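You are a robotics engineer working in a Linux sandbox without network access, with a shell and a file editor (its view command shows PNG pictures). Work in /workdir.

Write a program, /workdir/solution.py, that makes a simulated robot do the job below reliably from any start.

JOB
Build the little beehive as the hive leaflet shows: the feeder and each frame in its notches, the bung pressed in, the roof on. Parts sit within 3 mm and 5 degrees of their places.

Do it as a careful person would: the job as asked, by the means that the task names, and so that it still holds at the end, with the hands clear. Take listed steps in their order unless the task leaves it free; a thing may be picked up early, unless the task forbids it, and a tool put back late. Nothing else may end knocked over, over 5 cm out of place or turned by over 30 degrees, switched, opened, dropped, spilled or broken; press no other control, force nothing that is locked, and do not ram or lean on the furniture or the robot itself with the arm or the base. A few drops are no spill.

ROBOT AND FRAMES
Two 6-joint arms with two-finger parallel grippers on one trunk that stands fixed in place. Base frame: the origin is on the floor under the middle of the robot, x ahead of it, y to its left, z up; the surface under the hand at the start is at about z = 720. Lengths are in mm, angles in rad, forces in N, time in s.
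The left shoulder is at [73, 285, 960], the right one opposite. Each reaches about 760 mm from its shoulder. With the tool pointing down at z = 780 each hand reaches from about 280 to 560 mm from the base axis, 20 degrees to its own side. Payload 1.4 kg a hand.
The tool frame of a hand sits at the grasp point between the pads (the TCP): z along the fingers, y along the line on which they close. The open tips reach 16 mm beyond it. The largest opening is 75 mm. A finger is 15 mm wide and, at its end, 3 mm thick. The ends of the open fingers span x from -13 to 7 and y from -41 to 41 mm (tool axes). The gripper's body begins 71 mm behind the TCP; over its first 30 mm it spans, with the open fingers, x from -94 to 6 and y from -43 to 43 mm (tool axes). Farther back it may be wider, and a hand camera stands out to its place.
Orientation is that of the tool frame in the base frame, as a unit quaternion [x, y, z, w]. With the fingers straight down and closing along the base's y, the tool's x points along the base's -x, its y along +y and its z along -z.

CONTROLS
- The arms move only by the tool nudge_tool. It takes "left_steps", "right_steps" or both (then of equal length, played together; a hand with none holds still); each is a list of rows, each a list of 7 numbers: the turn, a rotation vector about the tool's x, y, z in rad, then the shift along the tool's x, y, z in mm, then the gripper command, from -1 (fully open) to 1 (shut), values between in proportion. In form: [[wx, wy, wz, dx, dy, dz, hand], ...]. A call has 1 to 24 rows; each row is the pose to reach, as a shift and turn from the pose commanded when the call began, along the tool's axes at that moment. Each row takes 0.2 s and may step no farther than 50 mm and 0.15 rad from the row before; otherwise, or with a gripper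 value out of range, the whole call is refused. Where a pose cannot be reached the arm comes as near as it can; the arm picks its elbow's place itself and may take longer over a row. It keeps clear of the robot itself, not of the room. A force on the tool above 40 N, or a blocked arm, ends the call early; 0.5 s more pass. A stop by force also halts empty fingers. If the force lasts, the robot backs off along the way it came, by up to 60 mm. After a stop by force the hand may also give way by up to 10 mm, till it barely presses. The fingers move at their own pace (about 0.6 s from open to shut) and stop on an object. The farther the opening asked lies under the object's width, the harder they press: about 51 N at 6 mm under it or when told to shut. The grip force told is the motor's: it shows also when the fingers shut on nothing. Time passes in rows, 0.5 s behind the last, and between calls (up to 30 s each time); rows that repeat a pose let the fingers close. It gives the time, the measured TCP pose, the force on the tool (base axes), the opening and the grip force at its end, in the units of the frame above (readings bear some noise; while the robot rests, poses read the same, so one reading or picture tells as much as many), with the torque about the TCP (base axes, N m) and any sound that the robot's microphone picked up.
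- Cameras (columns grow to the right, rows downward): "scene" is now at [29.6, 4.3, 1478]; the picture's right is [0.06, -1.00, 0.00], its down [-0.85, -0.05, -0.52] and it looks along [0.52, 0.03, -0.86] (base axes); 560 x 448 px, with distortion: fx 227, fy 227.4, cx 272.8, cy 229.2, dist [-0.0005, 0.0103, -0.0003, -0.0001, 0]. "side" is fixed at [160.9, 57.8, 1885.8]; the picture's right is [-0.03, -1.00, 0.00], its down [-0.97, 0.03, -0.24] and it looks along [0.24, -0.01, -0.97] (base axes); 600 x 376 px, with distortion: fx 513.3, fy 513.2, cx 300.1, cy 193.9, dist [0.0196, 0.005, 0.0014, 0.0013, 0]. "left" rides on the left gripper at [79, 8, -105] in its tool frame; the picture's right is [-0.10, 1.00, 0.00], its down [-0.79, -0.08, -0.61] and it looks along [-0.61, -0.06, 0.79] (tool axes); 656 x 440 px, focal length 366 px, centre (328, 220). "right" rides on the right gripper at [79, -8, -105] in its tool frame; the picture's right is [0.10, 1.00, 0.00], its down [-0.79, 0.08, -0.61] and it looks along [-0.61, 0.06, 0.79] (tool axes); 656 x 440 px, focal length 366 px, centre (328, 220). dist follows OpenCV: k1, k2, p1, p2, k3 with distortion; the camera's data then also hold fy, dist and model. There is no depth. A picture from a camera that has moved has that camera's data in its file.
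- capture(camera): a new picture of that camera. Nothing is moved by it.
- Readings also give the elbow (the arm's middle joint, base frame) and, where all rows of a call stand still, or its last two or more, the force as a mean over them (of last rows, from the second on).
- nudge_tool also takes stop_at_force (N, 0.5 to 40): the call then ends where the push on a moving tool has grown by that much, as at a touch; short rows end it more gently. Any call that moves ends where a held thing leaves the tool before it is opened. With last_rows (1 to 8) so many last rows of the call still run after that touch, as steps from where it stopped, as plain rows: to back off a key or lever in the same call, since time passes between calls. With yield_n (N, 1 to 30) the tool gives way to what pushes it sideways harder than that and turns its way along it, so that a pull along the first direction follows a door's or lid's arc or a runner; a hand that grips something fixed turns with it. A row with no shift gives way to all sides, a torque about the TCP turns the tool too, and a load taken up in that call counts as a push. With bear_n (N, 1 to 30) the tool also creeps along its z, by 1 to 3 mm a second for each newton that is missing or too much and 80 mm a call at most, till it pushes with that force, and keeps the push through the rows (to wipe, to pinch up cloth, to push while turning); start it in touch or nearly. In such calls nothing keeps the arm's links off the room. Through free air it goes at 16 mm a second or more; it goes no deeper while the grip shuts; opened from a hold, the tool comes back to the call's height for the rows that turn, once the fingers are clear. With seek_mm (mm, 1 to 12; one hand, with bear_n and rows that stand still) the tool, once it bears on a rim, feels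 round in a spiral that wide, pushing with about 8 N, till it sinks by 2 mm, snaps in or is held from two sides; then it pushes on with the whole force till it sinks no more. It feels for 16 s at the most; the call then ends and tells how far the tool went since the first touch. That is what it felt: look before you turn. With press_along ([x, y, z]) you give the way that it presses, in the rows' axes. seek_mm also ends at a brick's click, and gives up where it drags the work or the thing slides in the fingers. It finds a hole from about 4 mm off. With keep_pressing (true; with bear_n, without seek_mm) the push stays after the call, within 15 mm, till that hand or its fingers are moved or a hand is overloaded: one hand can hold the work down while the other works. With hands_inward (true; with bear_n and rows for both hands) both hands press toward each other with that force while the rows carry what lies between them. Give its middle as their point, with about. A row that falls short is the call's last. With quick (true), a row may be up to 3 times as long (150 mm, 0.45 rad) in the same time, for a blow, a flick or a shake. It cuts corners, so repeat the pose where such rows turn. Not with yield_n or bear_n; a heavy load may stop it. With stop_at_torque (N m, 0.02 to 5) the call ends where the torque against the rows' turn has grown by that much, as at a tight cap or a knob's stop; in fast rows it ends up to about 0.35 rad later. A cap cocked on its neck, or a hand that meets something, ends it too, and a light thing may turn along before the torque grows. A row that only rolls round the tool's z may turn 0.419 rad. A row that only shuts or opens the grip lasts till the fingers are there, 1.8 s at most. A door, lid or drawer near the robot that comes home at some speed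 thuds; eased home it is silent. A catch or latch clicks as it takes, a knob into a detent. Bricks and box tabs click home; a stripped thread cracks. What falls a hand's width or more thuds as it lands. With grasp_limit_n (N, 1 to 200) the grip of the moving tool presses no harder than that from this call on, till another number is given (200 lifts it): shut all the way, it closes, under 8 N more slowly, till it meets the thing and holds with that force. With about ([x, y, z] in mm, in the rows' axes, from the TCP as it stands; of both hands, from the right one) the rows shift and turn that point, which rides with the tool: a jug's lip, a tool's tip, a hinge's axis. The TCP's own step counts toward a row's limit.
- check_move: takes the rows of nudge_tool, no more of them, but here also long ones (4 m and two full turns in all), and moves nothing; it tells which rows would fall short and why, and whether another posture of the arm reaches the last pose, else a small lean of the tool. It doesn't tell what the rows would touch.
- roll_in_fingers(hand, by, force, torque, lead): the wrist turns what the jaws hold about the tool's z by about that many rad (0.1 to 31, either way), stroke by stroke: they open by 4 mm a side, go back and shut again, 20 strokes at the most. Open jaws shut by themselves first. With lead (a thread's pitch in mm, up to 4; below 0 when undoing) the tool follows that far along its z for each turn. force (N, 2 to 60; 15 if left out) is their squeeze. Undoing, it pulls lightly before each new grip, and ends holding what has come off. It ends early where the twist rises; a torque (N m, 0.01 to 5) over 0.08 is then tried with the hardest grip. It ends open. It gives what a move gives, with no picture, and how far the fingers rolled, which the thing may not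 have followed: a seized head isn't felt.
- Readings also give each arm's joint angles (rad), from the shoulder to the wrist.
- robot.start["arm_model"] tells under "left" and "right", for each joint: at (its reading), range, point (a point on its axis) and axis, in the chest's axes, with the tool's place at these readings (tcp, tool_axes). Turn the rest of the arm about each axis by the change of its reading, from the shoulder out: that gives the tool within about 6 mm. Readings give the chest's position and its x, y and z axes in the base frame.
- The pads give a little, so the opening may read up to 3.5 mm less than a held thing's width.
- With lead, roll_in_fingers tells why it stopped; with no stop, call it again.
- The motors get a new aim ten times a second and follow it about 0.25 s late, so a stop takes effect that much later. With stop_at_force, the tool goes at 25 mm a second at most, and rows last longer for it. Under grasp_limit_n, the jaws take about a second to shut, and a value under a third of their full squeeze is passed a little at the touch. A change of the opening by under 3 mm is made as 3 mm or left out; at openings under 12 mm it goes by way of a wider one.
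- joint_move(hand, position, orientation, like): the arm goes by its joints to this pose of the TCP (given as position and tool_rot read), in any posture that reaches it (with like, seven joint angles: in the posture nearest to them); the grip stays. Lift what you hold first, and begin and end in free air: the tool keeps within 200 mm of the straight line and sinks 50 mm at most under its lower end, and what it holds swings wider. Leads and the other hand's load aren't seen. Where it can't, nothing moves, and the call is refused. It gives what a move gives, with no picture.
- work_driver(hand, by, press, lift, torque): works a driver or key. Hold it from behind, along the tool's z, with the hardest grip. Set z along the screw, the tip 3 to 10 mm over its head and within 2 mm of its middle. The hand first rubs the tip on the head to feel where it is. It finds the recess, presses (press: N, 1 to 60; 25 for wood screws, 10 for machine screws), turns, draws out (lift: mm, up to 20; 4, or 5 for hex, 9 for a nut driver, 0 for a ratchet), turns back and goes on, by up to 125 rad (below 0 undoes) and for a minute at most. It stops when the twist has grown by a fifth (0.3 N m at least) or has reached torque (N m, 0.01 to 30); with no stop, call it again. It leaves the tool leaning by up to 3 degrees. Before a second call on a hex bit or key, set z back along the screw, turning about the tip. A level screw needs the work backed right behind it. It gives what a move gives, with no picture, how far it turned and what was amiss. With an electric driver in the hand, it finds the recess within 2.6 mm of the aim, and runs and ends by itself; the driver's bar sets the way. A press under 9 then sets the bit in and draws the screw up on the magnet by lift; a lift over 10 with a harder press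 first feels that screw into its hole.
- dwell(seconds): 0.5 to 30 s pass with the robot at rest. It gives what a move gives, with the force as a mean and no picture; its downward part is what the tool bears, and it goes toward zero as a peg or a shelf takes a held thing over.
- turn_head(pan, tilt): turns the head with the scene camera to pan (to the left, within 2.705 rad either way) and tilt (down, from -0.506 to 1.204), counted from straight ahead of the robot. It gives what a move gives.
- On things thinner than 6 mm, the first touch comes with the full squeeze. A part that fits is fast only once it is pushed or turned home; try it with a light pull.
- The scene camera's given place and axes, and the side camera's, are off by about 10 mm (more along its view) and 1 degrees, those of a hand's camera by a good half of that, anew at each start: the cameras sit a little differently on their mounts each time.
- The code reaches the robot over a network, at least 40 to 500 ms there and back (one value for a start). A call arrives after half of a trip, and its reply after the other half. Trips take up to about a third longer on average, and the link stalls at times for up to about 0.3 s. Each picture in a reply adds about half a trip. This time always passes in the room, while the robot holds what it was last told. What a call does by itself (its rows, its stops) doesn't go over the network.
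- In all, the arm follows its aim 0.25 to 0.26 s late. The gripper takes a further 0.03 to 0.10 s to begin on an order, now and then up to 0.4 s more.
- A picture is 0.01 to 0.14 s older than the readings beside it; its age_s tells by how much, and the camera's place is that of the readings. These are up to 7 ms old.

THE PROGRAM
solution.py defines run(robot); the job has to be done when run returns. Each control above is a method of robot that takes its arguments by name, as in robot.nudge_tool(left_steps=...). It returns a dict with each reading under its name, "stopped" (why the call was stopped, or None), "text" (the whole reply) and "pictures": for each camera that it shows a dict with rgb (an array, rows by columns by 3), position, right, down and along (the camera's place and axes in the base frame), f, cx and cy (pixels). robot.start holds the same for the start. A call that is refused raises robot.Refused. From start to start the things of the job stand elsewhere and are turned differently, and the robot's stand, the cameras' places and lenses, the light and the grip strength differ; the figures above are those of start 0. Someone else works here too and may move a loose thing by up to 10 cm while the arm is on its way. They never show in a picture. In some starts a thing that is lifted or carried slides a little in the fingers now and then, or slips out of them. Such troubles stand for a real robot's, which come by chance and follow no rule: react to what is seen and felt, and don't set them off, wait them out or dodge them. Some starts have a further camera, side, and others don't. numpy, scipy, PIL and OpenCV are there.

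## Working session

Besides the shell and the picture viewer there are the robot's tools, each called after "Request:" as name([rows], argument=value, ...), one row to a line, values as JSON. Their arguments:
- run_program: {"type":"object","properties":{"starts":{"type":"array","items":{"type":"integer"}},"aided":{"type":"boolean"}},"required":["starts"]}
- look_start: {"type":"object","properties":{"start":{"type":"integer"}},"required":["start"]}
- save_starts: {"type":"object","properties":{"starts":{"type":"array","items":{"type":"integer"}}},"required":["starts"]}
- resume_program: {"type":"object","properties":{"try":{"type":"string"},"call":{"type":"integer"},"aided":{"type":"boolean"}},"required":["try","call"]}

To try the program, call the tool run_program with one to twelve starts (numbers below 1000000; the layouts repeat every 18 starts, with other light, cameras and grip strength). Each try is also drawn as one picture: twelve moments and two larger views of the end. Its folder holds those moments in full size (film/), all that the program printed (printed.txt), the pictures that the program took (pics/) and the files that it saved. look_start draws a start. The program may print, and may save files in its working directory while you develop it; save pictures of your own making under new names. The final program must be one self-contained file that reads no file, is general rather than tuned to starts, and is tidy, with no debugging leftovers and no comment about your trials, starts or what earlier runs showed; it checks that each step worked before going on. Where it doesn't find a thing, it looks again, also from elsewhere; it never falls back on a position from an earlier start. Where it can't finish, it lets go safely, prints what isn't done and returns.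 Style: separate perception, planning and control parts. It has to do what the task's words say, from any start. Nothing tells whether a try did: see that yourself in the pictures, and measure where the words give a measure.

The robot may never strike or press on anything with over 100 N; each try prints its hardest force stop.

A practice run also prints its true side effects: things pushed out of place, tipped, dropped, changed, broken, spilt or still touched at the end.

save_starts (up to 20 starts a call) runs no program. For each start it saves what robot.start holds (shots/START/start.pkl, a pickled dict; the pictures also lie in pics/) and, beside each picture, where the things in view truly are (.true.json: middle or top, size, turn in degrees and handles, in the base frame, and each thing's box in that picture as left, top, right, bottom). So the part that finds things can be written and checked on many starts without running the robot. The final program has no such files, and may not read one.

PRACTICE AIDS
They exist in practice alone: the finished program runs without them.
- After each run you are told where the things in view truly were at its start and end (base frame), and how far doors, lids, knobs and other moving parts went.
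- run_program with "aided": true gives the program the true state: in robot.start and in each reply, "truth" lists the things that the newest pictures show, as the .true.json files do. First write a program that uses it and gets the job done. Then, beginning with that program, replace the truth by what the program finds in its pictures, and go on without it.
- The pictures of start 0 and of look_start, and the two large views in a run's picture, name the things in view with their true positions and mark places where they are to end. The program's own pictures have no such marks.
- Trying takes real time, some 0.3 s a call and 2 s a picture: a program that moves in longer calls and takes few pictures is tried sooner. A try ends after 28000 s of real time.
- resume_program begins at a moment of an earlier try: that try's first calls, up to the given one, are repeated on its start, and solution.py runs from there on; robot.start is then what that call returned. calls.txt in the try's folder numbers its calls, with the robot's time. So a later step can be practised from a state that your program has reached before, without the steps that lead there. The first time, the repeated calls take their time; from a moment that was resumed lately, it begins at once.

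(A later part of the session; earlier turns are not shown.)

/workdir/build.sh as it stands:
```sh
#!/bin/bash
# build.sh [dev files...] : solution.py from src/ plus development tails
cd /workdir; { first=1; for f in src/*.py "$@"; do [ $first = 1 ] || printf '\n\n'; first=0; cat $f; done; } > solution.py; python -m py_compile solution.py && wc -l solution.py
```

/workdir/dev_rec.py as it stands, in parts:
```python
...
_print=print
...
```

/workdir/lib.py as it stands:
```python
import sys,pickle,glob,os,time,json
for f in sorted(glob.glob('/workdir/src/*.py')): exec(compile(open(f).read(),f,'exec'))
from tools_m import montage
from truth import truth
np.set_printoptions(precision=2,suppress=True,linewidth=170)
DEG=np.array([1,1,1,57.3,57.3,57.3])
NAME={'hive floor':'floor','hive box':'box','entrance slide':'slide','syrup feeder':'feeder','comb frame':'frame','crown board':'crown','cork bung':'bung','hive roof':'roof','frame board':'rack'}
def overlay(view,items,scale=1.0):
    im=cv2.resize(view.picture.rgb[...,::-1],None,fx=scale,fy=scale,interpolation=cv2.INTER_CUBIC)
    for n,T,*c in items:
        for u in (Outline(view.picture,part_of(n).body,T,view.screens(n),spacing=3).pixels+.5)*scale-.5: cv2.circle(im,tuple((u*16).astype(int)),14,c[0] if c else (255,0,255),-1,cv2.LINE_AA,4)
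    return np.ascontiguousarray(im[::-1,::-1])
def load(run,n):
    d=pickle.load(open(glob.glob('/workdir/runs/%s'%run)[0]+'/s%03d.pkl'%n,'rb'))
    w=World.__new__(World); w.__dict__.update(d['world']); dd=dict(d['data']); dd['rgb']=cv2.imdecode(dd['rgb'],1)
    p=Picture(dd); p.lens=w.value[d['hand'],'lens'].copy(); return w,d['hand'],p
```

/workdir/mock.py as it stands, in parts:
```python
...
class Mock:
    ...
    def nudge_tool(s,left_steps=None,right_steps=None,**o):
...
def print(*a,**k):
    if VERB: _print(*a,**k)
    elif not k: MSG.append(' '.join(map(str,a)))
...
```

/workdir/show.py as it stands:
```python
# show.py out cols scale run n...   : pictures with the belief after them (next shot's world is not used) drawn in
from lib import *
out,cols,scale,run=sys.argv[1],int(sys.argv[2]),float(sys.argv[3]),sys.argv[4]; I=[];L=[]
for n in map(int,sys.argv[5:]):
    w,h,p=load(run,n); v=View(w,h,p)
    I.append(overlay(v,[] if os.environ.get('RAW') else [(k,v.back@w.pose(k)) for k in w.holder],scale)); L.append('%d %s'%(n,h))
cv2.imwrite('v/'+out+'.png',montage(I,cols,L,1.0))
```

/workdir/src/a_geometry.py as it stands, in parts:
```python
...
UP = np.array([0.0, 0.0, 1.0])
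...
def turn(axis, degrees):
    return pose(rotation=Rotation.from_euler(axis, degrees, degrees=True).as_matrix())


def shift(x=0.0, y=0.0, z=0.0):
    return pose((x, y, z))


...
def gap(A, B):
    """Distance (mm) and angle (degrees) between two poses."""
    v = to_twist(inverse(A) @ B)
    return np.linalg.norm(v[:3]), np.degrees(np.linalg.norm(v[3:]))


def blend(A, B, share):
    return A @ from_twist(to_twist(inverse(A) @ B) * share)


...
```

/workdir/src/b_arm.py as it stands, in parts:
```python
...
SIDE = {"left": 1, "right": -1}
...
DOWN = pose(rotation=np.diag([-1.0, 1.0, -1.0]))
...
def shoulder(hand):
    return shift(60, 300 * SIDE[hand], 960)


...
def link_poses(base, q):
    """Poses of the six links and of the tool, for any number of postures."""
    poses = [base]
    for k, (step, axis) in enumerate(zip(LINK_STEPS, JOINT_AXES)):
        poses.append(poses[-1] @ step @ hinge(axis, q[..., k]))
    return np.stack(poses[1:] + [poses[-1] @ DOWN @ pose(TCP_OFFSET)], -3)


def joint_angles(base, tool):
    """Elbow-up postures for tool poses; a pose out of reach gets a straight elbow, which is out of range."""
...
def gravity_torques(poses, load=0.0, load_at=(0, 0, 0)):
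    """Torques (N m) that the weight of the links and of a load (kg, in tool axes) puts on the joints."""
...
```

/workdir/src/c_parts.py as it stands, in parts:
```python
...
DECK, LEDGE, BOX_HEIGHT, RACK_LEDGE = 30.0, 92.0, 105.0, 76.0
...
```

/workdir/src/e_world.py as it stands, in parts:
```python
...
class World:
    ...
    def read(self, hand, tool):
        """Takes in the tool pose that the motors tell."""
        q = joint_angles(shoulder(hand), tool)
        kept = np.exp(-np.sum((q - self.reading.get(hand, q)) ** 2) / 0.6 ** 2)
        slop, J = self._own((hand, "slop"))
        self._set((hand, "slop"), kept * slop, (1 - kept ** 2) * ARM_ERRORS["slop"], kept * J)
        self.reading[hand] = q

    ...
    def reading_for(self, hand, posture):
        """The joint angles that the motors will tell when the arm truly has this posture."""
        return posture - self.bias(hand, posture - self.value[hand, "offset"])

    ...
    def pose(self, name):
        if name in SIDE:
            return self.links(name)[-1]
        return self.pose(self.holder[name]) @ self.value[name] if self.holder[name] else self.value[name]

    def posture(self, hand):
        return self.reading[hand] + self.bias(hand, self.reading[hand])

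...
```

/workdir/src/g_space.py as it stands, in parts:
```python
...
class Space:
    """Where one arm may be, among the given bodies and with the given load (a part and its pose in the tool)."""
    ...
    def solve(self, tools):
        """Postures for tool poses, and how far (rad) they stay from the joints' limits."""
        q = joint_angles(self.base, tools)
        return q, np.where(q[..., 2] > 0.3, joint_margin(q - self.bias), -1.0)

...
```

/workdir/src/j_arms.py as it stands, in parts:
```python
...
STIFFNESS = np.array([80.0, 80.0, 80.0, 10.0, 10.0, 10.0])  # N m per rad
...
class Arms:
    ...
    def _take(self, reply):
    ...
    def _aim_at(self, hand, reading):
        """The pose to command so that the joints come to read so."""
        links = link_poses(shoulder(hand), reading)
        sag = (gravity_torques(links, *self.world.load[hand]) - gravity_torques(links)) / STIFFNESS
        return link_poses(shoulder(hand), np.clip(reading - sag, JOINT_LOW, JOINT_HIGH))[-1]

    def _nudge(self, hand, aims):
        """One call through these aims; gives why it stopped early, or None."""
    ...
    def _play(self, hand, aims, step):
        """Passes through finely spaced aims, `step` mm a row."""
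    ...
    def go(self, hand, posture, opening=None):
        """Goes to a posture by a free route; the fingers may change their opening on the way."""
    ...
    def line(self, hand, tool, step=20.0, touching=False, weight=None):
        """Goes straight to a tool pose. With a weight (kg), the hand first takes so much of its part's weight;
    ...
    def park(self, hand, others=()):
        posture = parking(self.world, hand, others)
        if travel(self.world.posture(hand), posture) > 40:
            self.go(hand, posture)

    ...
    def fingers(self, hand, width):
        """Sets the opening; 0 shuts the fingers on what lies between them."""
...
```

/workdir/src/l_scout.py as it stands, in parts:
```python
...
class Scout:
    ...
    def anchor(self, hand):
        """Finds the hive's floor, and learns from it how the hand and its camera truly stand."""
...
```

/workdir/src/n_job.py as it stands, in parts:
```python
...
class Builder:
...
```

```bash
cd /workdir; export OMP_NUM_THREADS=1 OPENBLAS_NUM_THREADS=1; cat > t_.py <<'E'
import pickle,numpy as np
exec(''.join(open(f'src/{f}.py').read() for f in ('a_geometry','b_arm')))
np.set_printoptions(precision=2,suppress=True,linewidth=200)
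for s,a,b in ((18,407,414),(29,429,434),(29,449,460),(20,802,806),(20,822,827),(21,380,388),(34,375,383),(23,397,404)):
    print('==',s)
    for n,h,C,M,held,load,F,Tq in pickle.load(open(f'runs/024_start{s}/calls.pkl','rb')):
        if a<=n<=b:
            qc,qm=joint_angles(shoulder(h),C),joint_angles(shoulder(h),M)
            print(n,h[0],'q',qm,'dq',qc-qm,'F',F,'lead %.0f'%np.linalg.norm(C[:3,3]-M[:3,3]),load and load[0])
E
python t_.py; grep -E "^(80[0-6]|82[0-7]) " runs/024_start20/trace.txt; awk '/PLAN bung/{f=1} f' runs/024_start20/log.txt | grep PLAN | head -5; sed -n '410,414p' runs/024_start18/calls.txt | cut -c1-400
```

```text
== 18
407 r q [0.45 0.84 1.08 0.83 0.42 0.78] dq [-0.    0.02 -0.01  0.02 -0.01  0.  ] F [3.1 1.7 3.6] lead 9 -0.15
410 r q [0.45 0.85 1.07 0.85 0.41 0.79] dq [-0.    0.08  0.05  0.07 -0.05  0.  ] F [ 2.8  1.3 13.3] lead 69 -1.2
411 r q [0.45 0.85 1.06 0.86 0.41 0.78] dq [-0.    0.14  0.07  0.11 -0.08  0.  ] F [-0.7  0.3 20.9] lead 108 -2.0
412 r q [0.45 0.86 1.06 0.87 0.41 0.78] dq [-0.    0.16  0.08  0.14 -0.1   0.  ] F [-0.2  0.5 25.7] lead 130 -2.5
413 r q [0.45 0.86 1.04 0.86 0.42 0.78] dq [0. 0. 0. 0. 0. 0.] F [ 0.7 -0.4  0.9] lead 0 -3.0
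414 r q [0.45 0.86 1.05 0.85 0.42 0.78] dq [ 0.    0.   -0.01  0.   -0.    0.  ] F [0.  0.5 2.1] lead 0 -3.0
== 29
429 r q [0.35 0.53 1.56 0.71 0.22 0.41] dq [ 0.    0.01  0.    0.01 -0.   -0.  ] F [-2.6  0.3  0.4] lead 6 -0.15
432 r q [0.35 0.54 1.55 0.71 0.21 0.41] dq [-0.    0.06  0.04  0.05 -0.02  0.  ] F [ 0.   0.9 11.4] lead 50 -1.2
433 r q [0.35 0.53 1.56 0.7  0.21 0.42] dq [0. 0. 0. 0. 0. 0.] F [5.9 1.6 1.5] lead 0 -2.0
434 r q [0.35 0.53 1.56 0.7  0.21 0.42] dq [-0.  0. -0.  0.  0. -0.] F [0.2 0.4 0.4] lead 1 -2.0
== 29
449 r q [0.35 0.55 1.51 0.78 0.21 0.41] dq [-0.    0.   -0.   -0.    0.01 -0.  ] F [4.2 1.4 3.7] lead 2 -0.15
452 r q [0.35 0.56 1.5  0.79 0.2  0.41] dq [-0.    0.06  0.03  0.03 -0.    0.  ] F [-0.7 -0.2 11.1] lead 41 -1.2
453 r q [0.36 0.56 1.5  0.79 0.19 0.41] dq [-0.01  0.1   0.06  0.06 -0.01  0.  ] F [-1.5 -0.9 17.9] lead 69 -2.0
454 r q [0.36 0.57 1.49 0.79 0.17 0.42] dq [-0.01  0.12  0.07  0.08 -0.01  0.  ] F [-2.2  0.  23. ] lead 86 -2.5
455 r q [0.36 0.59 1.49 0.8  0.16 0.42] dq [-0.    0.14  0.09  0.08 -0.01  0.  ] F [ 0.3 -0.6 26.6] lead 99 -3.0
456 r q [0.37 0.6  1.48 0.8  0.16 0.41] dq [-0.    0.17  0.1   0.08 -0.02  0.01] F [-1.5 -0.5 31. ] lead 114 -3.4
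457 r q [0.37 0.58 1.47 0.79 0.16 0.41] dq [0. 0. 0. 0. 0. 0.] F [-0.3 -0.3  0.8] lead 0 -3.7
458 r q [0.37 0.58 1.47 0.8  0.16 0.41] dq [ 0. -0.  0. -0. -0. -0.] F [-0.4 -0.7  2.5] lead 0 -3.7
459 l q [-0.99  0.23  2.16 -0.35  0.34  0.05] dq [-0.02 -0.    0.01 -0.    0.02 -0.  ] F [ 2.8 -3.6  0. ] lead 5 0.0
460 l q [ 1.   -0.31  1.16  1.34 -0.03  0.05] dq [ 0.   -0.01 -0.    0.   -0.01 -0.  ] F [ 1.3 -1.1 -3.3] lead 6 0.0
== 20
802 l q [-0.47  0.94  1.    0.43 -0.42 -0.41] dq [-0.    0.    0.02  0.    0.    0.  ] F [-9.4  3.7 -2.1] lead 10 -0.15
805 l q [-0.47  0.94  1.    0.41 -0.42 -0.41] dq [0. 0. 0. 0. 0. 0.] F [-0.7  0.1 -0.8] lead 0 -1.2
806 l q [-0.47  0.95  0.99  0.43 -0.42 -0.41] dq [ 0.   -0.    0.01 -0.01 -0.    0.  ] F [ 0.2 -0.3 -0.5] lead 2 -1.2
== 20
822 l q [-0.46  0.91  1.07  0.38 -0.45 -0.42] dq [ 0.    0.    0.01 -0.04 -0.01  0.  ] F [-4.5  1.2  0.1] lead 4 -0.15
825 l q [-0.46  0.92  1.05  0.41 -0.43 -0.42] dq [ 0.    0.1   0.04  0.13  0.03 -0.  ] F [-6.6  3.1 10.9] lead 95 -1.2
826 l q [-0.47  0.92  1.05  0.38 -0.44 -0.41] dq [0. 0. 0. 0. 0. 0.] F [-1.1  0.5 -0.2] lead 0 -2.0
827 l q [-0.47  0.92  1.05  0.39 -0.44 -0.41] dq [ 0.   -0.    0.   -0.01 -0.    0.  ] F [-2.4  1.1  0.1] lead 1 -2.0
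== 21
380 r q [0.63 0.51 1.57 0.67 0.15 0.41] dq [-0.    0.01 -0.    0.01  0.   -0.  ] F [-3.3 -2.1  0.3] lead 5 -0.15
383 r q [0.63 0.51 1.57 0.68 0.15 0.41] dq [-0.    0.07  0.04  0.07 -0.01 -0.  ] F [-2.8 -1.7 10.9] lead 54 -1.2
384 r q [0.63 0.52 1.56 0.69 0.15 0.41] dq [ 0.    0.11  0.08  0.09 -0.01 -0.  ] F [-1.3 -0.9 19.6] lead 86 -2.0
385 r q [0.63 0.52 1.56 0.7  0.15 0.41] dq [-0.    0.13  0.09  0.12 -0.02 -0.  ] F [ 1.2 -0.2 23.2] lead 102 -2.5
386 r q [0.63 0.54 1.56 0.7  0.15 0.41] dq [ 0.    0.14  0.11  0.13 -0.02 -0.  ] F [-2.  -2.2 25.3] lead 118 -3.0
387 r q [0.62 0.52 1.55 0.69 0.16 0.41] dq [ 0.    0.01  0.02  0.01  0.01 -0.01] F [3.1 3.  3.2] lead 13 -0.15
388 r q [0.62 0.52 1.55 0.69 0.15 0.41] dq [-0.   -0.    0.   -0.01  0.01 -0.  ] F [ 2.2  2.1 -1. ] lead 1 0.0
== 34
375 r q [0.47 0.63 1.45 0.66 0.47 0.79] dq [ 0.    0.01  0.    0.01 -0.01 -0.  ] F [3.6 1.3 2. ] lead 7 -0.15
378 r q [0.47 0.63 1.45 0.67 0.46 0.79] dq [ 0.    0.08  0.04  0.08 -0.06 -0.  ] F [-0.6  0.3 12.5] lead 66 -1.2
379 r q [0.47 0.63 1.45 0.67 0.46 0.79] dq [ 0.    0.12  0.07  0.12 -0.1   0.  ] F [-0.4  0.5 20.4] lead 103 -2.0
380 r q [0.47 0.64 1.45 0.68 0.45 0.79] dq [-0.    0.14  0.09  0.16 -0.11 -0.  ] F [-1.9 -0.7 24.4] lead 122 -2.5
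381 r q [0.47 0.65 1.45 0.68 0.44 0.79] dq [-0.    0.17  0.11  0.17 -0.13  0.  ] F [-0.2 -0.5 28.9] lead 144 -3.0
382 r q [0.47 0.63 1.46 0.65 0.46 0.78] dq [0.   0.01 0.01 0.02 0.   0.  ] F [-2.7 -1.1  0.3] lead 11 -0.15
383 r q [0.47 0.62 1.46 0.65 0.46 0.78] dq [ 0.  0. -0.  0.  0. -0.] F [-1.1 -0.7 -3.4] lead 1 0.0
== 23
397 r q [0.37 0.68 1.34 0.7  0.45 0.81] dq [ 0.    0.01  0.    0.01 -0.   -0.  ] F [1.5 0.6 1.6] lead 6 -0.15
400 r q [0.37 0.69 1.34 0.7  0.44 0.8 ] dq [-0.    0.08  0.04  0.09 -0.05  0.  ] F [ 1.7  0.8 11.8] lead 67 -1.2
401 r q [0.37 0.69 1.33 0.72 0.44 0.81] dq [ 0.    0.12  0.08  0.12 -0.09 -0.  ] F [-0.4 -1.1 19.7] lead 107 -2.0
402 r q [0.37 0.7  1.33 0.72 0.44 0.8 ] dq [-0.    0.15  0.09  0.16 -0.1   0.  ] F [-2.4 -1.2 22.3] lead 128 -2.5
403 r q [0.37 0.69 1.33 0.71 0.45 0.8 ] dq [0.   0.   0.   0.01 0.01 0.  ] F [8.2 0.8 2. ] lead 6 -0.15
404 r q [0.37 0.69 1.32 0.72 0.45 0.8 ] dq [ 0.01 -0.   -0.   -0.    0.01 -0.  ] F [ 5.8  2.  -0.2] lead 4 0.0
801 l 2 t1148.0 [587.2 -28.5 889.6] lead [-0.5 -1.1 -0.3] [-0.  -0.   0.3] F [-0.4  0.   0.2] w 29.6 54.3 
802 l 2 t1149.1 [585.6 -26.6 886.2] lead [-4.7  1.9 -8.5] [0.6 1.3 0.2] F [-9.4  3.7 -2.1] w 29.6 54.0 
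805 l 9 t1153.5 [588.5 -28.8 889.3] lead [0. 0. 0.] [0. 0. 0.] F [-0.7  0.1 -0.8] w 29.4 53.3 STOP
806 l 3 t1154.8 [587.6 -28.1 888.2] lead [ 0.9 -0.7  1.1] [-0.3 -0.4 -0.1] F [ 0.2 -0.3 -0.5] w 29.4 54.0 
820 l 1 t1179.0 [584.2 -28.  901.7] lead [ 5.3 -4.5 10.3] [-1.7 -1.9 -0.4] F [ 4.7 -2.8  0.5] w 29.4 54.3 
821 l 3 t1180.3 [586.5 -26.4 894.3] lead [ 4.7 -4.7  3.3] [-1.6 -1.3 -0.6] F [-1.1 -0.3  0.4] w 29.4 53.8 
822 l 1 t1181.2 [583.4 -23.5 886.9] lead [ 3.4 -2.6  1.4] [-1.1 -1.  -0.2] F [-4.5  1.2  0.1] w 29.4 54.0 
825 l 10 t1185.7 [581.5 -21.  881. ] lead [-39.9  27.2 -81.9] [ 8.1 12.7  1.2] F [-6.6  3.1 10.9] w 29.4 54.5 
826 l 7 t1188.3 [585.1 -26.4 886.6] lead [0. 0. 0.] [0. 0. 0.] F [-1.1  0.5 -0.2] w 29.4 53.8 STOP
827 l 3 t1189.5 [584.2 -25.7 886.4] lead [ 0.9 -0.7  0.2] [-0.3 -0.3 -0.1] F [-2.4  1.1  0.1] w 29.4 54.1 
PLAN bung ['l w31 t44 a0 @[ 0.  0. 20.]']
PLAN bung ['l w31 t47 a0 @[-1.  1. 21.]']
PLAN bung ['l w31 t47 a0 @[ 1. -1. 21.]']
PLAN bung ['l w31 t49 a0 @[-1.  1. 21.]']
PLAN bung ['l w31 t50 a0 @[-3.  2. 21.]']
410 711.9 s nudge_tool
411 713.5 s nudge_tool
412 715.0 s nudge_tool
413 716.6 s nudge_tool
414 718.0 s nudge_tool
```

```bash
cd /workdir; export OMP_NUM_THREADS=1 OPENBLAS_NUM_THREADS=1; python show.py out 3 0.9 024_start29 145 146 147 148 151 152; awk '/PLAN bung/{f=1} f' runs/024_start29/log.txt | grep -v "NOTE.*  \['stops" | cut -c1-200 | sed -n '62,110p'
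```

```text
   see crown True 0.67/0.67 n409 [-0.3  1.9 -0.7  0.3  0.   0.4]
   see bung True 0.79 n70 [-0.1  0.3 -0.7  1.1 -0.2  0.2]
shot 152 left call 451 t 727 real 3731 cpu 179 mem 604
   see crown True 0.63/0.64 n274 [-0.4  0.1  0.1  0.   0.2 -0. ]
   see bung None 0.61 n19 [ 0.7  2.1  0.7  0.7 -0.2 -0.1]
  misfit bung [2.2 5.2] sd [0.7 1.4 1.2 1.5 0.6 1.2] [ -1.3 -84.1   5.9]
  bear -1.2 [ 464.7 -130.4  884.9] [-0.7, -0.2, 11.1] call 452
  bear -2.0 [ 463.5 -129.9  883. ] [-1.5, -0.9, 17.9] call 453
  bear -2.5 [ 464.5 -130.6  879.6] [-2.2, 0.0, 23.0] call 454
  bear -3.0 [ 461.8 -131.7  873.8] [0.3, -0.6, 26.6] call 455
  bear -3.4 [ 461.2 -131.8  873.3] [-1.5, -0.5, 31.0] call 456
  NOTE 457 stopped in row 1 (right hand): the arm was blocked (hand on something outside); the commanded pose is now the measured one ['stops so far: 2, the hardest at 40 N'] [0.2, -1.1, -0.2] [-0.3, 
PRINT Trouble: the right arm was stopped in row 1 (right hand): the arm was blocked (hand on something outside); the commanded pose is now the measured one.
  fingers right 0 30.0 57.7 [-0.4, -0.7, 2.5]
  go left [ 187.5  502.4 1229.5] call 460
PLAN bung ['r w31 t21 a0 @[ 0.  1. 17.]']
  go right [ 458.6 -139.6  899.5] call 461
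  go left [412.4 -15.5 946.9] call 462
shot 153 right call 463 t 753 real 3903 cpu 182 mem 604
   see crown True 0.64/0.70 n331 [-3.5  0.1  1.4  1.  -0.1 -0.2]
   see bung True 0.42/0.60/0.73 n103 [ 1.9  6.8  4.5 22.4 -4.4  0.6]
shot 154 left call 464 t 753 real 3909 cpu 183 mem 604
   see crown True 0.67/0.68 n313 [-1.7 -2.8 -0.1 -0.3 -0.1 -0.4]
   see bung None 0.49 n18 [ 0.6  0.9 -0.6  0.7 -0.3  0.4]
  line_up [ 21.8 -23.9] call 468
shot 155 right call 470 t 764 real 3974 cpu 184 mem 604
   see crown True 0.74/0.87 n22 [-2.1  0.9  0.3  0.2  0.5 -0.2]
   see bung True 0.68/0.69/0.75 n81 [-0.9 -2.7  0.  11.  -1.6  0.5]
shot 156 left call 471 t 764 real 3980 cpu 184 mem 604
   see crown True 0.65/0.68 n342 [-0.3 -1.  -0.2 -0.1 -0.1 -0.3]
   see bung True 0.67/0.72/0.72/0.72 n38 [ 0.3  0.2 -1.   3.8 -1.  -0.1]
  line_up [1.  0.2] call 475
  feel True [2.5 4.5] [0.1, -0.3, 2.4] call 476
  bear -0.15 [ 466.8 -131.   880.8] [1.6, -0.4, 3.5] call 477
shot 157 right call 478 t 773 real 4019 cpu 185 mem 604
   see crown True 0.73/0.78 n246 [-2.8  3.1 -2.6 -0.6  0.5  0.6]
   see bung True 0.90 n32 [-0.1  0.3  0.4  0.8  0.2 -0.1]
shot 158 left call 479 t 773 real 4029 cpu 186 mem 604
   see crown True 0.66/0.68 n268 [ 0.1 -0.8 -0.2 -0.1 -0.1 -0.1]
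   see bung True 0.75/0.74/0.79/0.76 n41 [ 2.4 -2.2  0.   1.9 -0.1  0. ]
  misfit bung [3.2 7. ] sd [0.7 0.9 0.5 1.2 0.5 3.1] [  3.4 -82.1   7.7]
shot 159 right call 481 t 776 real 4042 cpu 186 mem 604
   see crown True 0.73/0.74 n321 [-1.2  0.7 -1.7 -0.3  0.3  0.3]
   see bung True 0.90 n31 [ 0.1  0.1  0.6  0.4 -0.1  0. ]
shot 160 left call 482 t 776 real 4048 cpu 187 mem 604
   see crown True 0.67/0.68 n272 [ 0.2 -0.7 -0.2 -0.1 -0.1 -0.2]
   see bung True 0.67/0.67/0.71/0.65 n54 [ 8.8 -8.7  2.4  0.6 -0.1 -0.3]
  line_up [0.2 0.9] call 483
  feel True [4.7 4.2] [0.5, -0.2, 1.7] call 484
```

View /workdir/v/out.png

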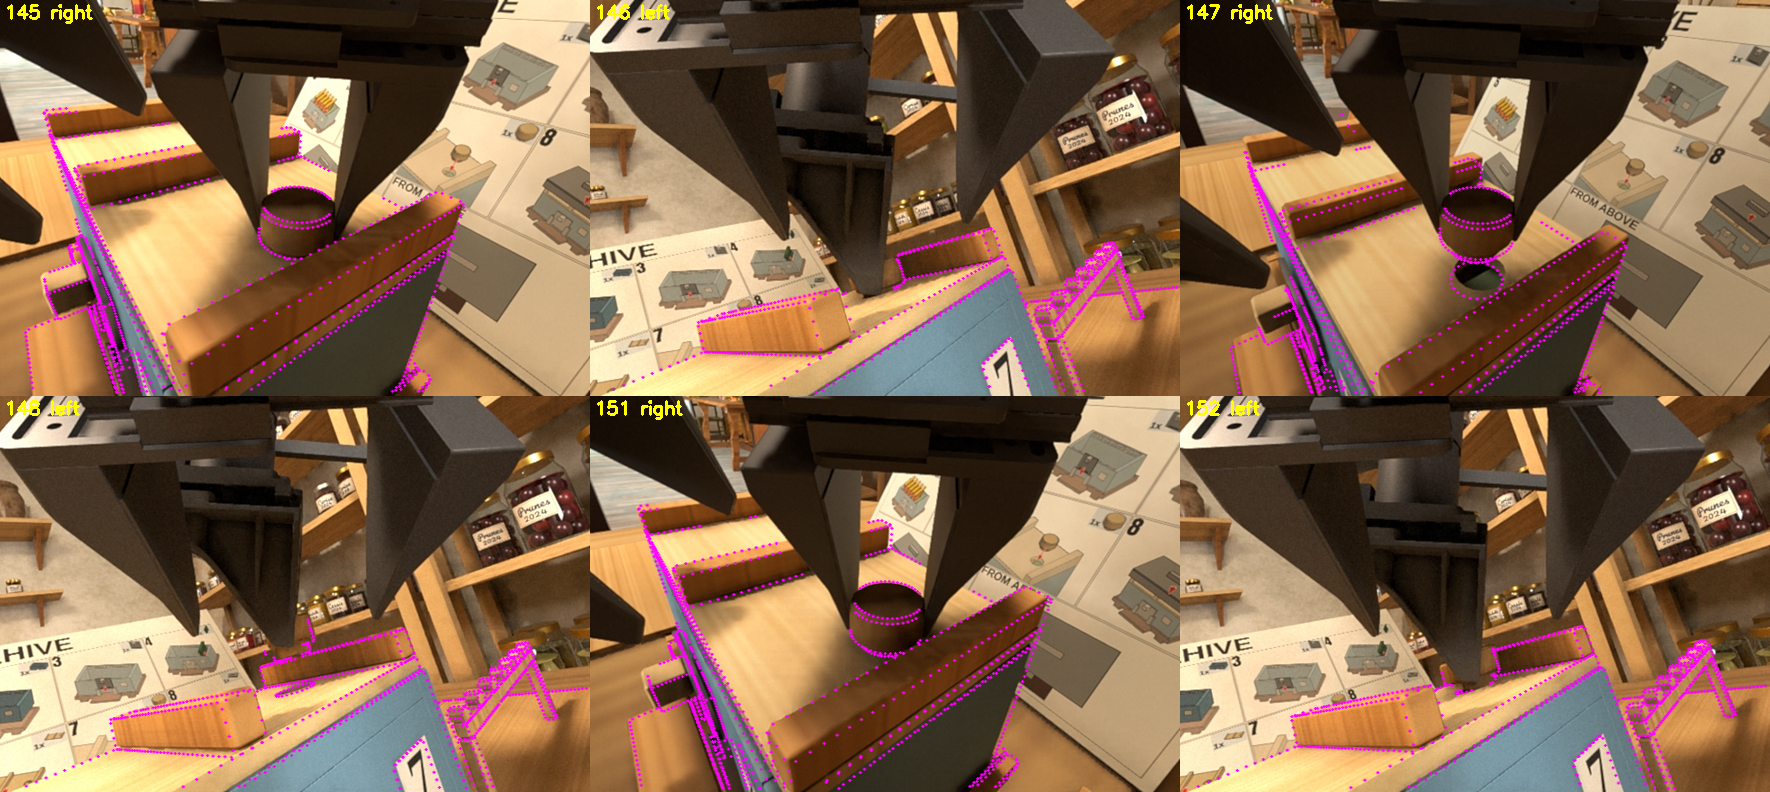

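```bash
cd /workdir; cat > dev_press.py <<'E'
def _run(robot):
    b=Builder(robot); w,a=b.world,b.arms
    for h in SIDE: a.park(h)
    b.scout.anchor('right'); w.surveyed=True
    h='right'; tip=w.pose('floor')@shift(0,-82,DECK)
    best=None
    for yaw in range(-40,60,5):
        for t in range(0,60,2):
            T=tip@turn('z',yaw)@turn('y',-t)@DOWN@shift(z=-15.8)
            q,m=Space(w,h,()).solve(T)
            if m>0.2:
                L=link_poses(shoulder(h),q); d=np.abs(gravity_torques(L,1.0,(0,0,15.8))-gravity_torques(L))/STIFFNESS
                c=d.max()+0.1*d.sum()
                if best is None or c<best[0]: best=(c,T,yaw,t,d)
    T=best[1]; _print('yaw,t',best[2:4],(best[4]*1000).round())
    a.go(h,Space(w,h,()).solve(shift(z=40)@T)[0]); a.fingers(h,0)
    def touch():
        w.load[h]=()
        a.line(h,shift(z=10)@T); a.line(h,shift(z=10)@T); a.line(h,shift(z=-3)@T,step=5,touching=True)
    def aim(kg):
        w.load[h]=(-kg,(0,0,15.8)); return a._aim_at(h,w.reading_for(h,q0))
    def say(tag):
        r=a.reply; C=robot.cmd[h]; M=w.told[h]
        _print(tag,M[:3,3],'F',r[h+'_force'],'dq',((joint_angles(shoulder(h),C)-joint_angles(shoulder(h),M))*1000).round(),(r['stopped'] or '')[:75])
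    def reset():
        a.aim[h]=w.told[h].copy(); robot.cmd[h]=w.told[h].copy()
    touch(); q0=w.posture(h); say('touch')
    for kg in (1.0,1.8,2.1,2.3,2.5,2.7,2.9,3.1):
        s=a._play(h,[aim(kg)],12); say('slow %.1f'%kg)
        if s: reset(); break
    for top,step in ((3.2,45),(3.8,45),(4.6,45)):
        touch(); q0=w.posture(h); a._play(h,[aim(1.8)],20); say('pre')
        A,B=a.aim[h],aim(top); n=int(gap(A,B)[0]/step)+1
        s=a._nudge(h,[blend(A,B,(k+1)/n) for k in range(n)]); say('fast %.1f n%d'%(top,n))
        if s: reset()
        else: a._play(h,[aim(0.1)],20)
    touch(); q0=w.posture(h); a._play(h,[aim(2.0)],20); say('pre')
    d=a.aim[h][:3,:3].T@-UP
    r=robot.nudge_tool(right_steps=[[0,0,0,0,0,0,1.0]]*20,bear_n=30,press_along=[float(x) for x in d]); a._take(r); say('bear_n'); _print(r['text'][-400:])
E
./build.sh dev_rec.py dev_press.py
```

```text
2614 solution.py
```

Request:
run_program(starts=[2])

```text
start 2: the program ran to its end; ended at 74 s after 39 calls; force stops 0; side effects: hive floor is still touched; picture: runs/025_start2/film.png
truly, at the start (base frame, mm): hive box middle [424.0, 361.0, 782.0], turned -85.0 degrees; entrance slide middle [378.0, -392.0, 741.0], turned -89.0 degrees; comb frame middle [458.0, -140.0, 776.0], turned -90.0 degrees; comb frame middle [458.0, -174.0, 776.0], turned -90.0 degrees; comb frame middle [458.0, -208.0, 776.0], turned -90.0 degrees; comb frame middle [458.0, -242.0, 776.0], turned -90.0 degrees; comb frame middle [458.0, -276.0, 776.0], turned -90.0 degrees; syrup feeder middle [458.0, -455.0, 760.0], turned -100.0 degrees; crown board middle [631.0, -308.0, 743.0], turned 101.0 degrees; hive roof middle [610.0, 379.0, 763.0], turned -85.0 degrees; cork bung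 middle [364.0, -180.0, 731.0], turned -71.0 degrees; frame board middle [540.0, -270.0, 767.0], turned -90.0 degrees; hive floor middle [545.0, 50.0, 739.0], turned -90.0 degrees; hive box board middle [520.0, 370.0, 725.0], turned -85.0 degrees; bottled plums jar middle [363.0, -670.0, 1003.0], turned -176.0 degrees; bottled plums jar middle [486.0, -670.0, 1003.0], turned 168.0 degrees
truly, at the end (base frame, mm): hive box middle [424.0, 361.0, 782.0], turned -85.0 degrees; entrance slide middle [378.0, -392.0, 741.0], turned -89.0 degrees; comb frame middle [458.0, -140.0, 776.0], turned -90.0 degrees; comb frame middle [458.0, -174.0, 776.0], turned -90.0 degrees; comb frame middle [458.0, -208.0, 776.0], turned -90.0 degrees; comb frame middle [458.0, -242.0, 776.0], turned -90.0 degrees; comb frame middle [458.0, -276.0, 776.0], turned -90.0 degrees; syrup feeder middle [458.0, -455.0, 760.0], turned -100.0 degrees; crown board middle [631.0, -308.0, 743.0], turned 101.0 degrees; hive roof middle [610.0, 379.0, 763.0], turned -85.0 degrees; cork bung middle [364.0, -180.0, 731.0], turned -71.0 degrees; hive floor middle [545.0, 50.0, 739.0], turned -90.0 degrees; frame board middle [540.0, -270.0, 767.0], turned -90.0 degrees; hive leaflet middle [844.0, 36.0, 853.0], turned -92.0 degrees; hive box board middle [520.0, 370.0, 725.0], turned -85.0 degrees
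yaw,t (25, 20) [ 0. 67. 36. 45.  1.  0.]
touch [563.3 -41.3 767. ] F [0.7, 1.3, 2.6] dq [ -3.  13. -10.   2.   2.   0.] 
slow 1.0 [561.7 -41.9 765.1] F [2.5, 1.2, 10.9] dq [-2. 79. 17. 67. -5.  2.] 
slow 1.8 [559.8 -42.9 762.7] F [-5.6, -1.8, 18.6] dq [ -3. 125.  65.  83.  -3.   2.] 
slow 2.1 [559.4 -43.9 761.9] F [-4.0, -0.8, 20.8] dq [ -1. 144.  77.  93.  -5.   1.] 
slow 2.3 [558.1 -43.4 761.2] F [-2.5, -0.6, 22.7] dq [ -4. 165.  70. 109.  -3.   3.] 
slow 2.5 [557.2 -44.6 759.6] F [-1.8, -0.5, 24.8] dq [ -2. 172.  85. 107.  -6.   2.] 
slow 2.7 [557.2 -45.  759.3] F [3.2, 2.8, 26.2] dq [ -1. 192.  80. 125.  -8.   2.] 
slow 2.9 [562.4 -41.1 766.2] F [-8.2, -3.9, 2.5] dq [ -2. 200. 124. 121. -12.   3.] 
slow 3.1 [562.1 -40.8 766. ] F [-3.3, -1.6, 4.1] dq [ -3. 212. 137. 124. -13.   4.] 
pre [562.5 -42.4 763.1] F [-4.8, -2.7, 18.1] dq [ -3. 225. 329. 102. -14.   2.] 
fast 3.2 n2 [564.9 -40.3 766.6] F [-4.2, -2.9, 2.9] dq [0. 0. 0. 0. 0. 0.] stopped in row 2 (right hand): the arm was blocked (hand on something outsi
pre [562.6 -42.8 763.1] F [-3.3, -1.6, 15.8] dq [ 3. 98. 55. 59.  0. -3.] 
fast 3.8 n3 [565.2 -40.8 767.8] F [-7.1, -3.5, 0.5] dq [0. 0. 0. 0. 0. 0.] stopped in row 3 (right hand): the arm was blocked (hand on something outsi
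pre [562.7 -40.6 763. ] F [-4.8, -2.4, 15.7] dq [  3. 101.  28.  80.   5.  -5.] 
fast 4.6 n4 [569.4 -37.9 769. ] F [-8.5, -3.9, 0.9] dq [0. 0. 0. 0. 0. 0.] stopped in row 4 (right hand): the arm was blocked (hand on something outsi
pre [559.1 -45.1 762.8] F [5.3, 3.6, 19.0] dq [  2. 135.  -2.  90.  -2.  -4.] 
bear_n [561.3 -42.1 767.2] F [2.1, 2.1, 1.4] dq [0. 0. 0. 0. 0. 0.] stopped in row 17 (right hand): the arm was blocked (hand on something outs
.0, 0.56, 0.932, 1.574, 0.063]
right_elbow: [306.0, -174.9, 1025.9]
right joints allow a turn about the tool's z of: [1.92, -2.094]
chest position: [0.1, 0.1, 960.0]
chest axes: [[1.0, 0.0, 0.0], [0.0, 1.0, 0.0], [0.0, 0.0, 1.0]]
head pan, tilt: [0.021, 0.956]
stops so far: 4
stopped in row 17 (right hand): the arm was blocked (hand on something outside); the commanded pose is now the measured one
```

```bash
cd /workdir; cat runs/025_start2/log.txt | cut -c1-330 | grep -n NOTE; sed -n '12,32p' runs/025_start2/trace.txt; grep -h NOTE runs/024_*/log.txt | sed -E 's/^  NOTE [0-9]+ //; s/\] \[.*//; s/[0-9]+/N/g' | cut -c1-200 | sort | uniq -c | sort -rn | head -20
```

```text
13:  NOTE 24 stopped in row 2 (right hand): the arm was blocked (hand on something outside); the commanded pose is now the measured one ['stops so far: 1'] [-0.1, -0.4, -0.6] [-4.2, -2.9, 2.9]
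14:  NOTE 25  ['stops so far: 1'] [-0.5, 0.5, -0.4] [1.0, 0.0, 1.0]
15:  NOTE 26  ['stops so far: 1'] [-0.1, 0.2, -0.7] [-5.0, -2.9, -0.3]
16:  NOTE 27  ['stops so far: 1'] [0.0, 1.2, -0.9] [0.5, -0.1, 0.1]
17:  NOTE 28  ['stops so far: 1'] [0.4, 0.6, -0.2] [-3.3, -1.6, 15.8]
18:  NOTE 29 stopped in row 3 (right hand): the arm was blocked (hand on something outside); the commanded pose is now the measured one ['stops so far: 2'] [-0.3, 0.5, -0.4] [-7.1, -3.5, 0.5]
19:  NOTE 30  ['stops so far: 2'] [-1.4, 0.7, 0.3] [9.5, 4.1, 0.0]
20:  NOTE 31  ['stops so far: 2'] [-0.4, 1.5, -0.3] [-6.5, -2.6, 0.1]
21:  NOTE 32  ['stops so far: 2'] [-0.1, 0.7, 0.0] [8.3, 3.4, -0.6]
22:  NOTE 33  ['stops so far: 2'] [0.1, 0.4, -0.4] [-4.8, -2.4, 15.7]
23:  NOTE 34 stopped in row 4 (right hand): the arm was blocked (hand on something outside); the commanded pose is now the measured one ['stops so far: 3'] [-0.8, 0.7, -0.8] [-8.5, -3.9, 0.9]
24:  NOTE 35  ['stops so far: 3'] [-0.7, 0.0, -0.5] [11.4, 6.0, -0.5]
25:  NOTE 36  ['stops so far: 3'] [-0.1, 0.4, -0.6] [-2.2, -0.8, 0.2]
26:  NOTE 37  ['stops so far: 3'] [-0.2, -0.2, 0.0] [-10.4, -5.1, 0.7]
27:  NOTE 38  ['stops so far: 3'] [0.3, 0.5, -0.8] [5.3, 3.6, 19.0]
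28:  NOTE 39 stopped in row 17 (right hand): the arm was blocked (hand on something outside); the commanded pose is now the measured one ['stops so far: 4'] [-0.3, 0.7, -0.9] [2.1, 2.1, 1.4]
14 r 2 t31.9 [559.4 -43.9 761.9] lead [-72.2 -38.4 -91.6] [-8.4 15.9 -0.1] F [-4.  -0.8 20.8] w 0.0 41.8 
15 r 1 t32.9 [558.1 -43.4 761.2] lead [-78.6 -42.9 -98.5] [-9.1 17.5 -0.1] F [-2.5 -0.6 22.7] w 0.0 41.7 
16 r 1 t33.9 [557.2 -44.6 759.6] lead [ -85.4  -45.7 -104.3] [-9.8 18.5 -0. ] F [-1.8 -0.5 24.8] w 0.0 42.0 
17 r 1 t35.0 [557.2 -45.  759.3] lead [ -93.1  -49.3 -111.1] [-10.7  20.   -0. ] F [ 3.2  2.8 26.2] w 0.0 41.5 
18 r 1 t36.6 [562.4 -41.1 766.2] lead [-106.1  -57.2 -124.9] [-12.1  22.4  -0. ] F [-8.2 -3.9  2.5] w 0.0 41.7 
19 r 1 t37.6 [562.1 -40.8 766. ] lead [-113.6  -61.6 -131.3] [-12.9  23.8  -0. ] F [-3.3 -1.6  4.1] w 0.0 41.7 
20 r 11 t40.7 [605.  -20.7 920.2] lead [ -40.7  -21.7 -140. ] [-10.6  20.   -0.2] F [5.2 2.6 0.5] w 0.0 41.6 
21 r 8 t43.2 [561.7 -39.4 783.1] lead [ -84.8  -46.8 -118.3] [-10.8  20.1  -0.2] F [-9.  -5.6  1. ] w 0.0 41.5 
22 r 4 t44.8 [565.8 -40.5 768.8] lead [ -90.7  -49.1 -118.6] [-10.7  19.8  -0.3] F [-2.6 -0.4  0.7] w 0.0 41.6 
23 r 6 t46.9 [562.5 -42.4 763.1] lead [-173.6  -92.  -160.4] [-17.6  33.2  -0.1] F [-4.8 -2.7 18.1] w 0.0 41.4 
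24 r 2 t48.5 [564.9 -40.3 766.6] lead [0. 0. 0.] [0. 0. 0.] F [-4.2 -2.9  2.9] w 0.0 41.4 STOP
25 r 1 t49.5 [560.2 -43.2 767.7] lead [ 5.   3.2 15.1] [ 0.7 -1.8 -0.2] F [1. 0. 1.] w 0.0 40.9 
26 r 1 t50.6 [559.7 -43.2 774.1] lead [ 9.6  6.3 19.2] [ 1.4 -3.  -0.3] F [-5.  -2.9 -0.3] w 0.0 41.5 
27 r 3 t52.0 [566.5 -38.9 769.7] lead [ 6.6  4.2 10.3] [ 1.1 -1.9 -0.2] F [ 0.5 -0.1  0.1] w 0.0 41.6 
28 r 6 t54.1 [562.6 -42.8 763.1] lead [-48.1 -22.3 -66. ] [-5.5 10.8  0. ] F [-3.3 -1.6 15.8] w 0.0 41.3 
29 r 3 t55.8 [565.2 -40.8 767.8] lead [0. 0. 0.] [0. 0. 0.] F [-7.1 -3.5  0.5] w 0.0 40.9 STOP
30 r 1 t57.0 [558.7 -43.6 767.7] lead [4.8 2.8 9.4] [ 1.3 -1.6 -0.1] F [9.5 4.1 0. ] w 0.0 41.5 
31 r 1 t58.1 [560.5 -44.4 770.4] lead [10.3  7.4 23.1] [ 2.2 -3.4 -0.2] F [-6.5 -2.6  0.1] w 0.0 41.8 
32 r 3 t59.6 [566.9 -37.1 771.3] lead [ 6.2  4.7 12.6] [ 1.4 -2.4  0.1] F [ 8.3  3.4 -0.6] w 0.0 41.5 
33 r 6 t61.6 [562.7 -40.6 763. ] lead [-46.2 -20.9 -61.6] [-5.2 10.8 -0. ] F [-4.8 -2.4 15.7] w 0.0 41.3 
34 r 4 t63.4 [569.4 -37.9 769. ] lead [0. 0. 0.] [0. 0. 0.] F [-8.5 -3.9  0.9] w 0.0 41.1 STOP
    124  ['stops so far: N, the hardest at N N'
    119  ['stops so far: N'
      6 stopped in row N (left hand): the arm was blocked; the commanded pose is now the measured one ['stops so far: N'
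      3  ['heard: snap'
      2 stopped in row N (right hand): the held thing left the tool; the commanded pose is now the measured one [
      1 stopped in row N (right hand): the force on the tool passed its limit at N N (the readings are from after the stop); the commande ['stops so far: N, the hardest at N N'
      1 stopped in row N (right hand): the arm was blocked; the commanded pose is now the measured one ['heard: snap', 'stops so far: N'
      1 stopped in row N (right hand): the arm was blocked (hand on something outside); the commanded pose is now the measured one ['stops so far: N, the hardest at N N'
      1 stopped in row N (right hand): the arm was blocked (hand on something outside); the commanded pose is now the measured one ['stops so far: N'
      1 stopped in row N (left hand): the held thing left the tool; the commanded pose is now the measured one [
      1 stopped in row N (left hand): the arm was blocked; the commanded pose is now the measured one ['heard: snap', 'stops so far: N, the hardest at N N'
      1  ['heard: thud, thud', 'stops so far: N'
```

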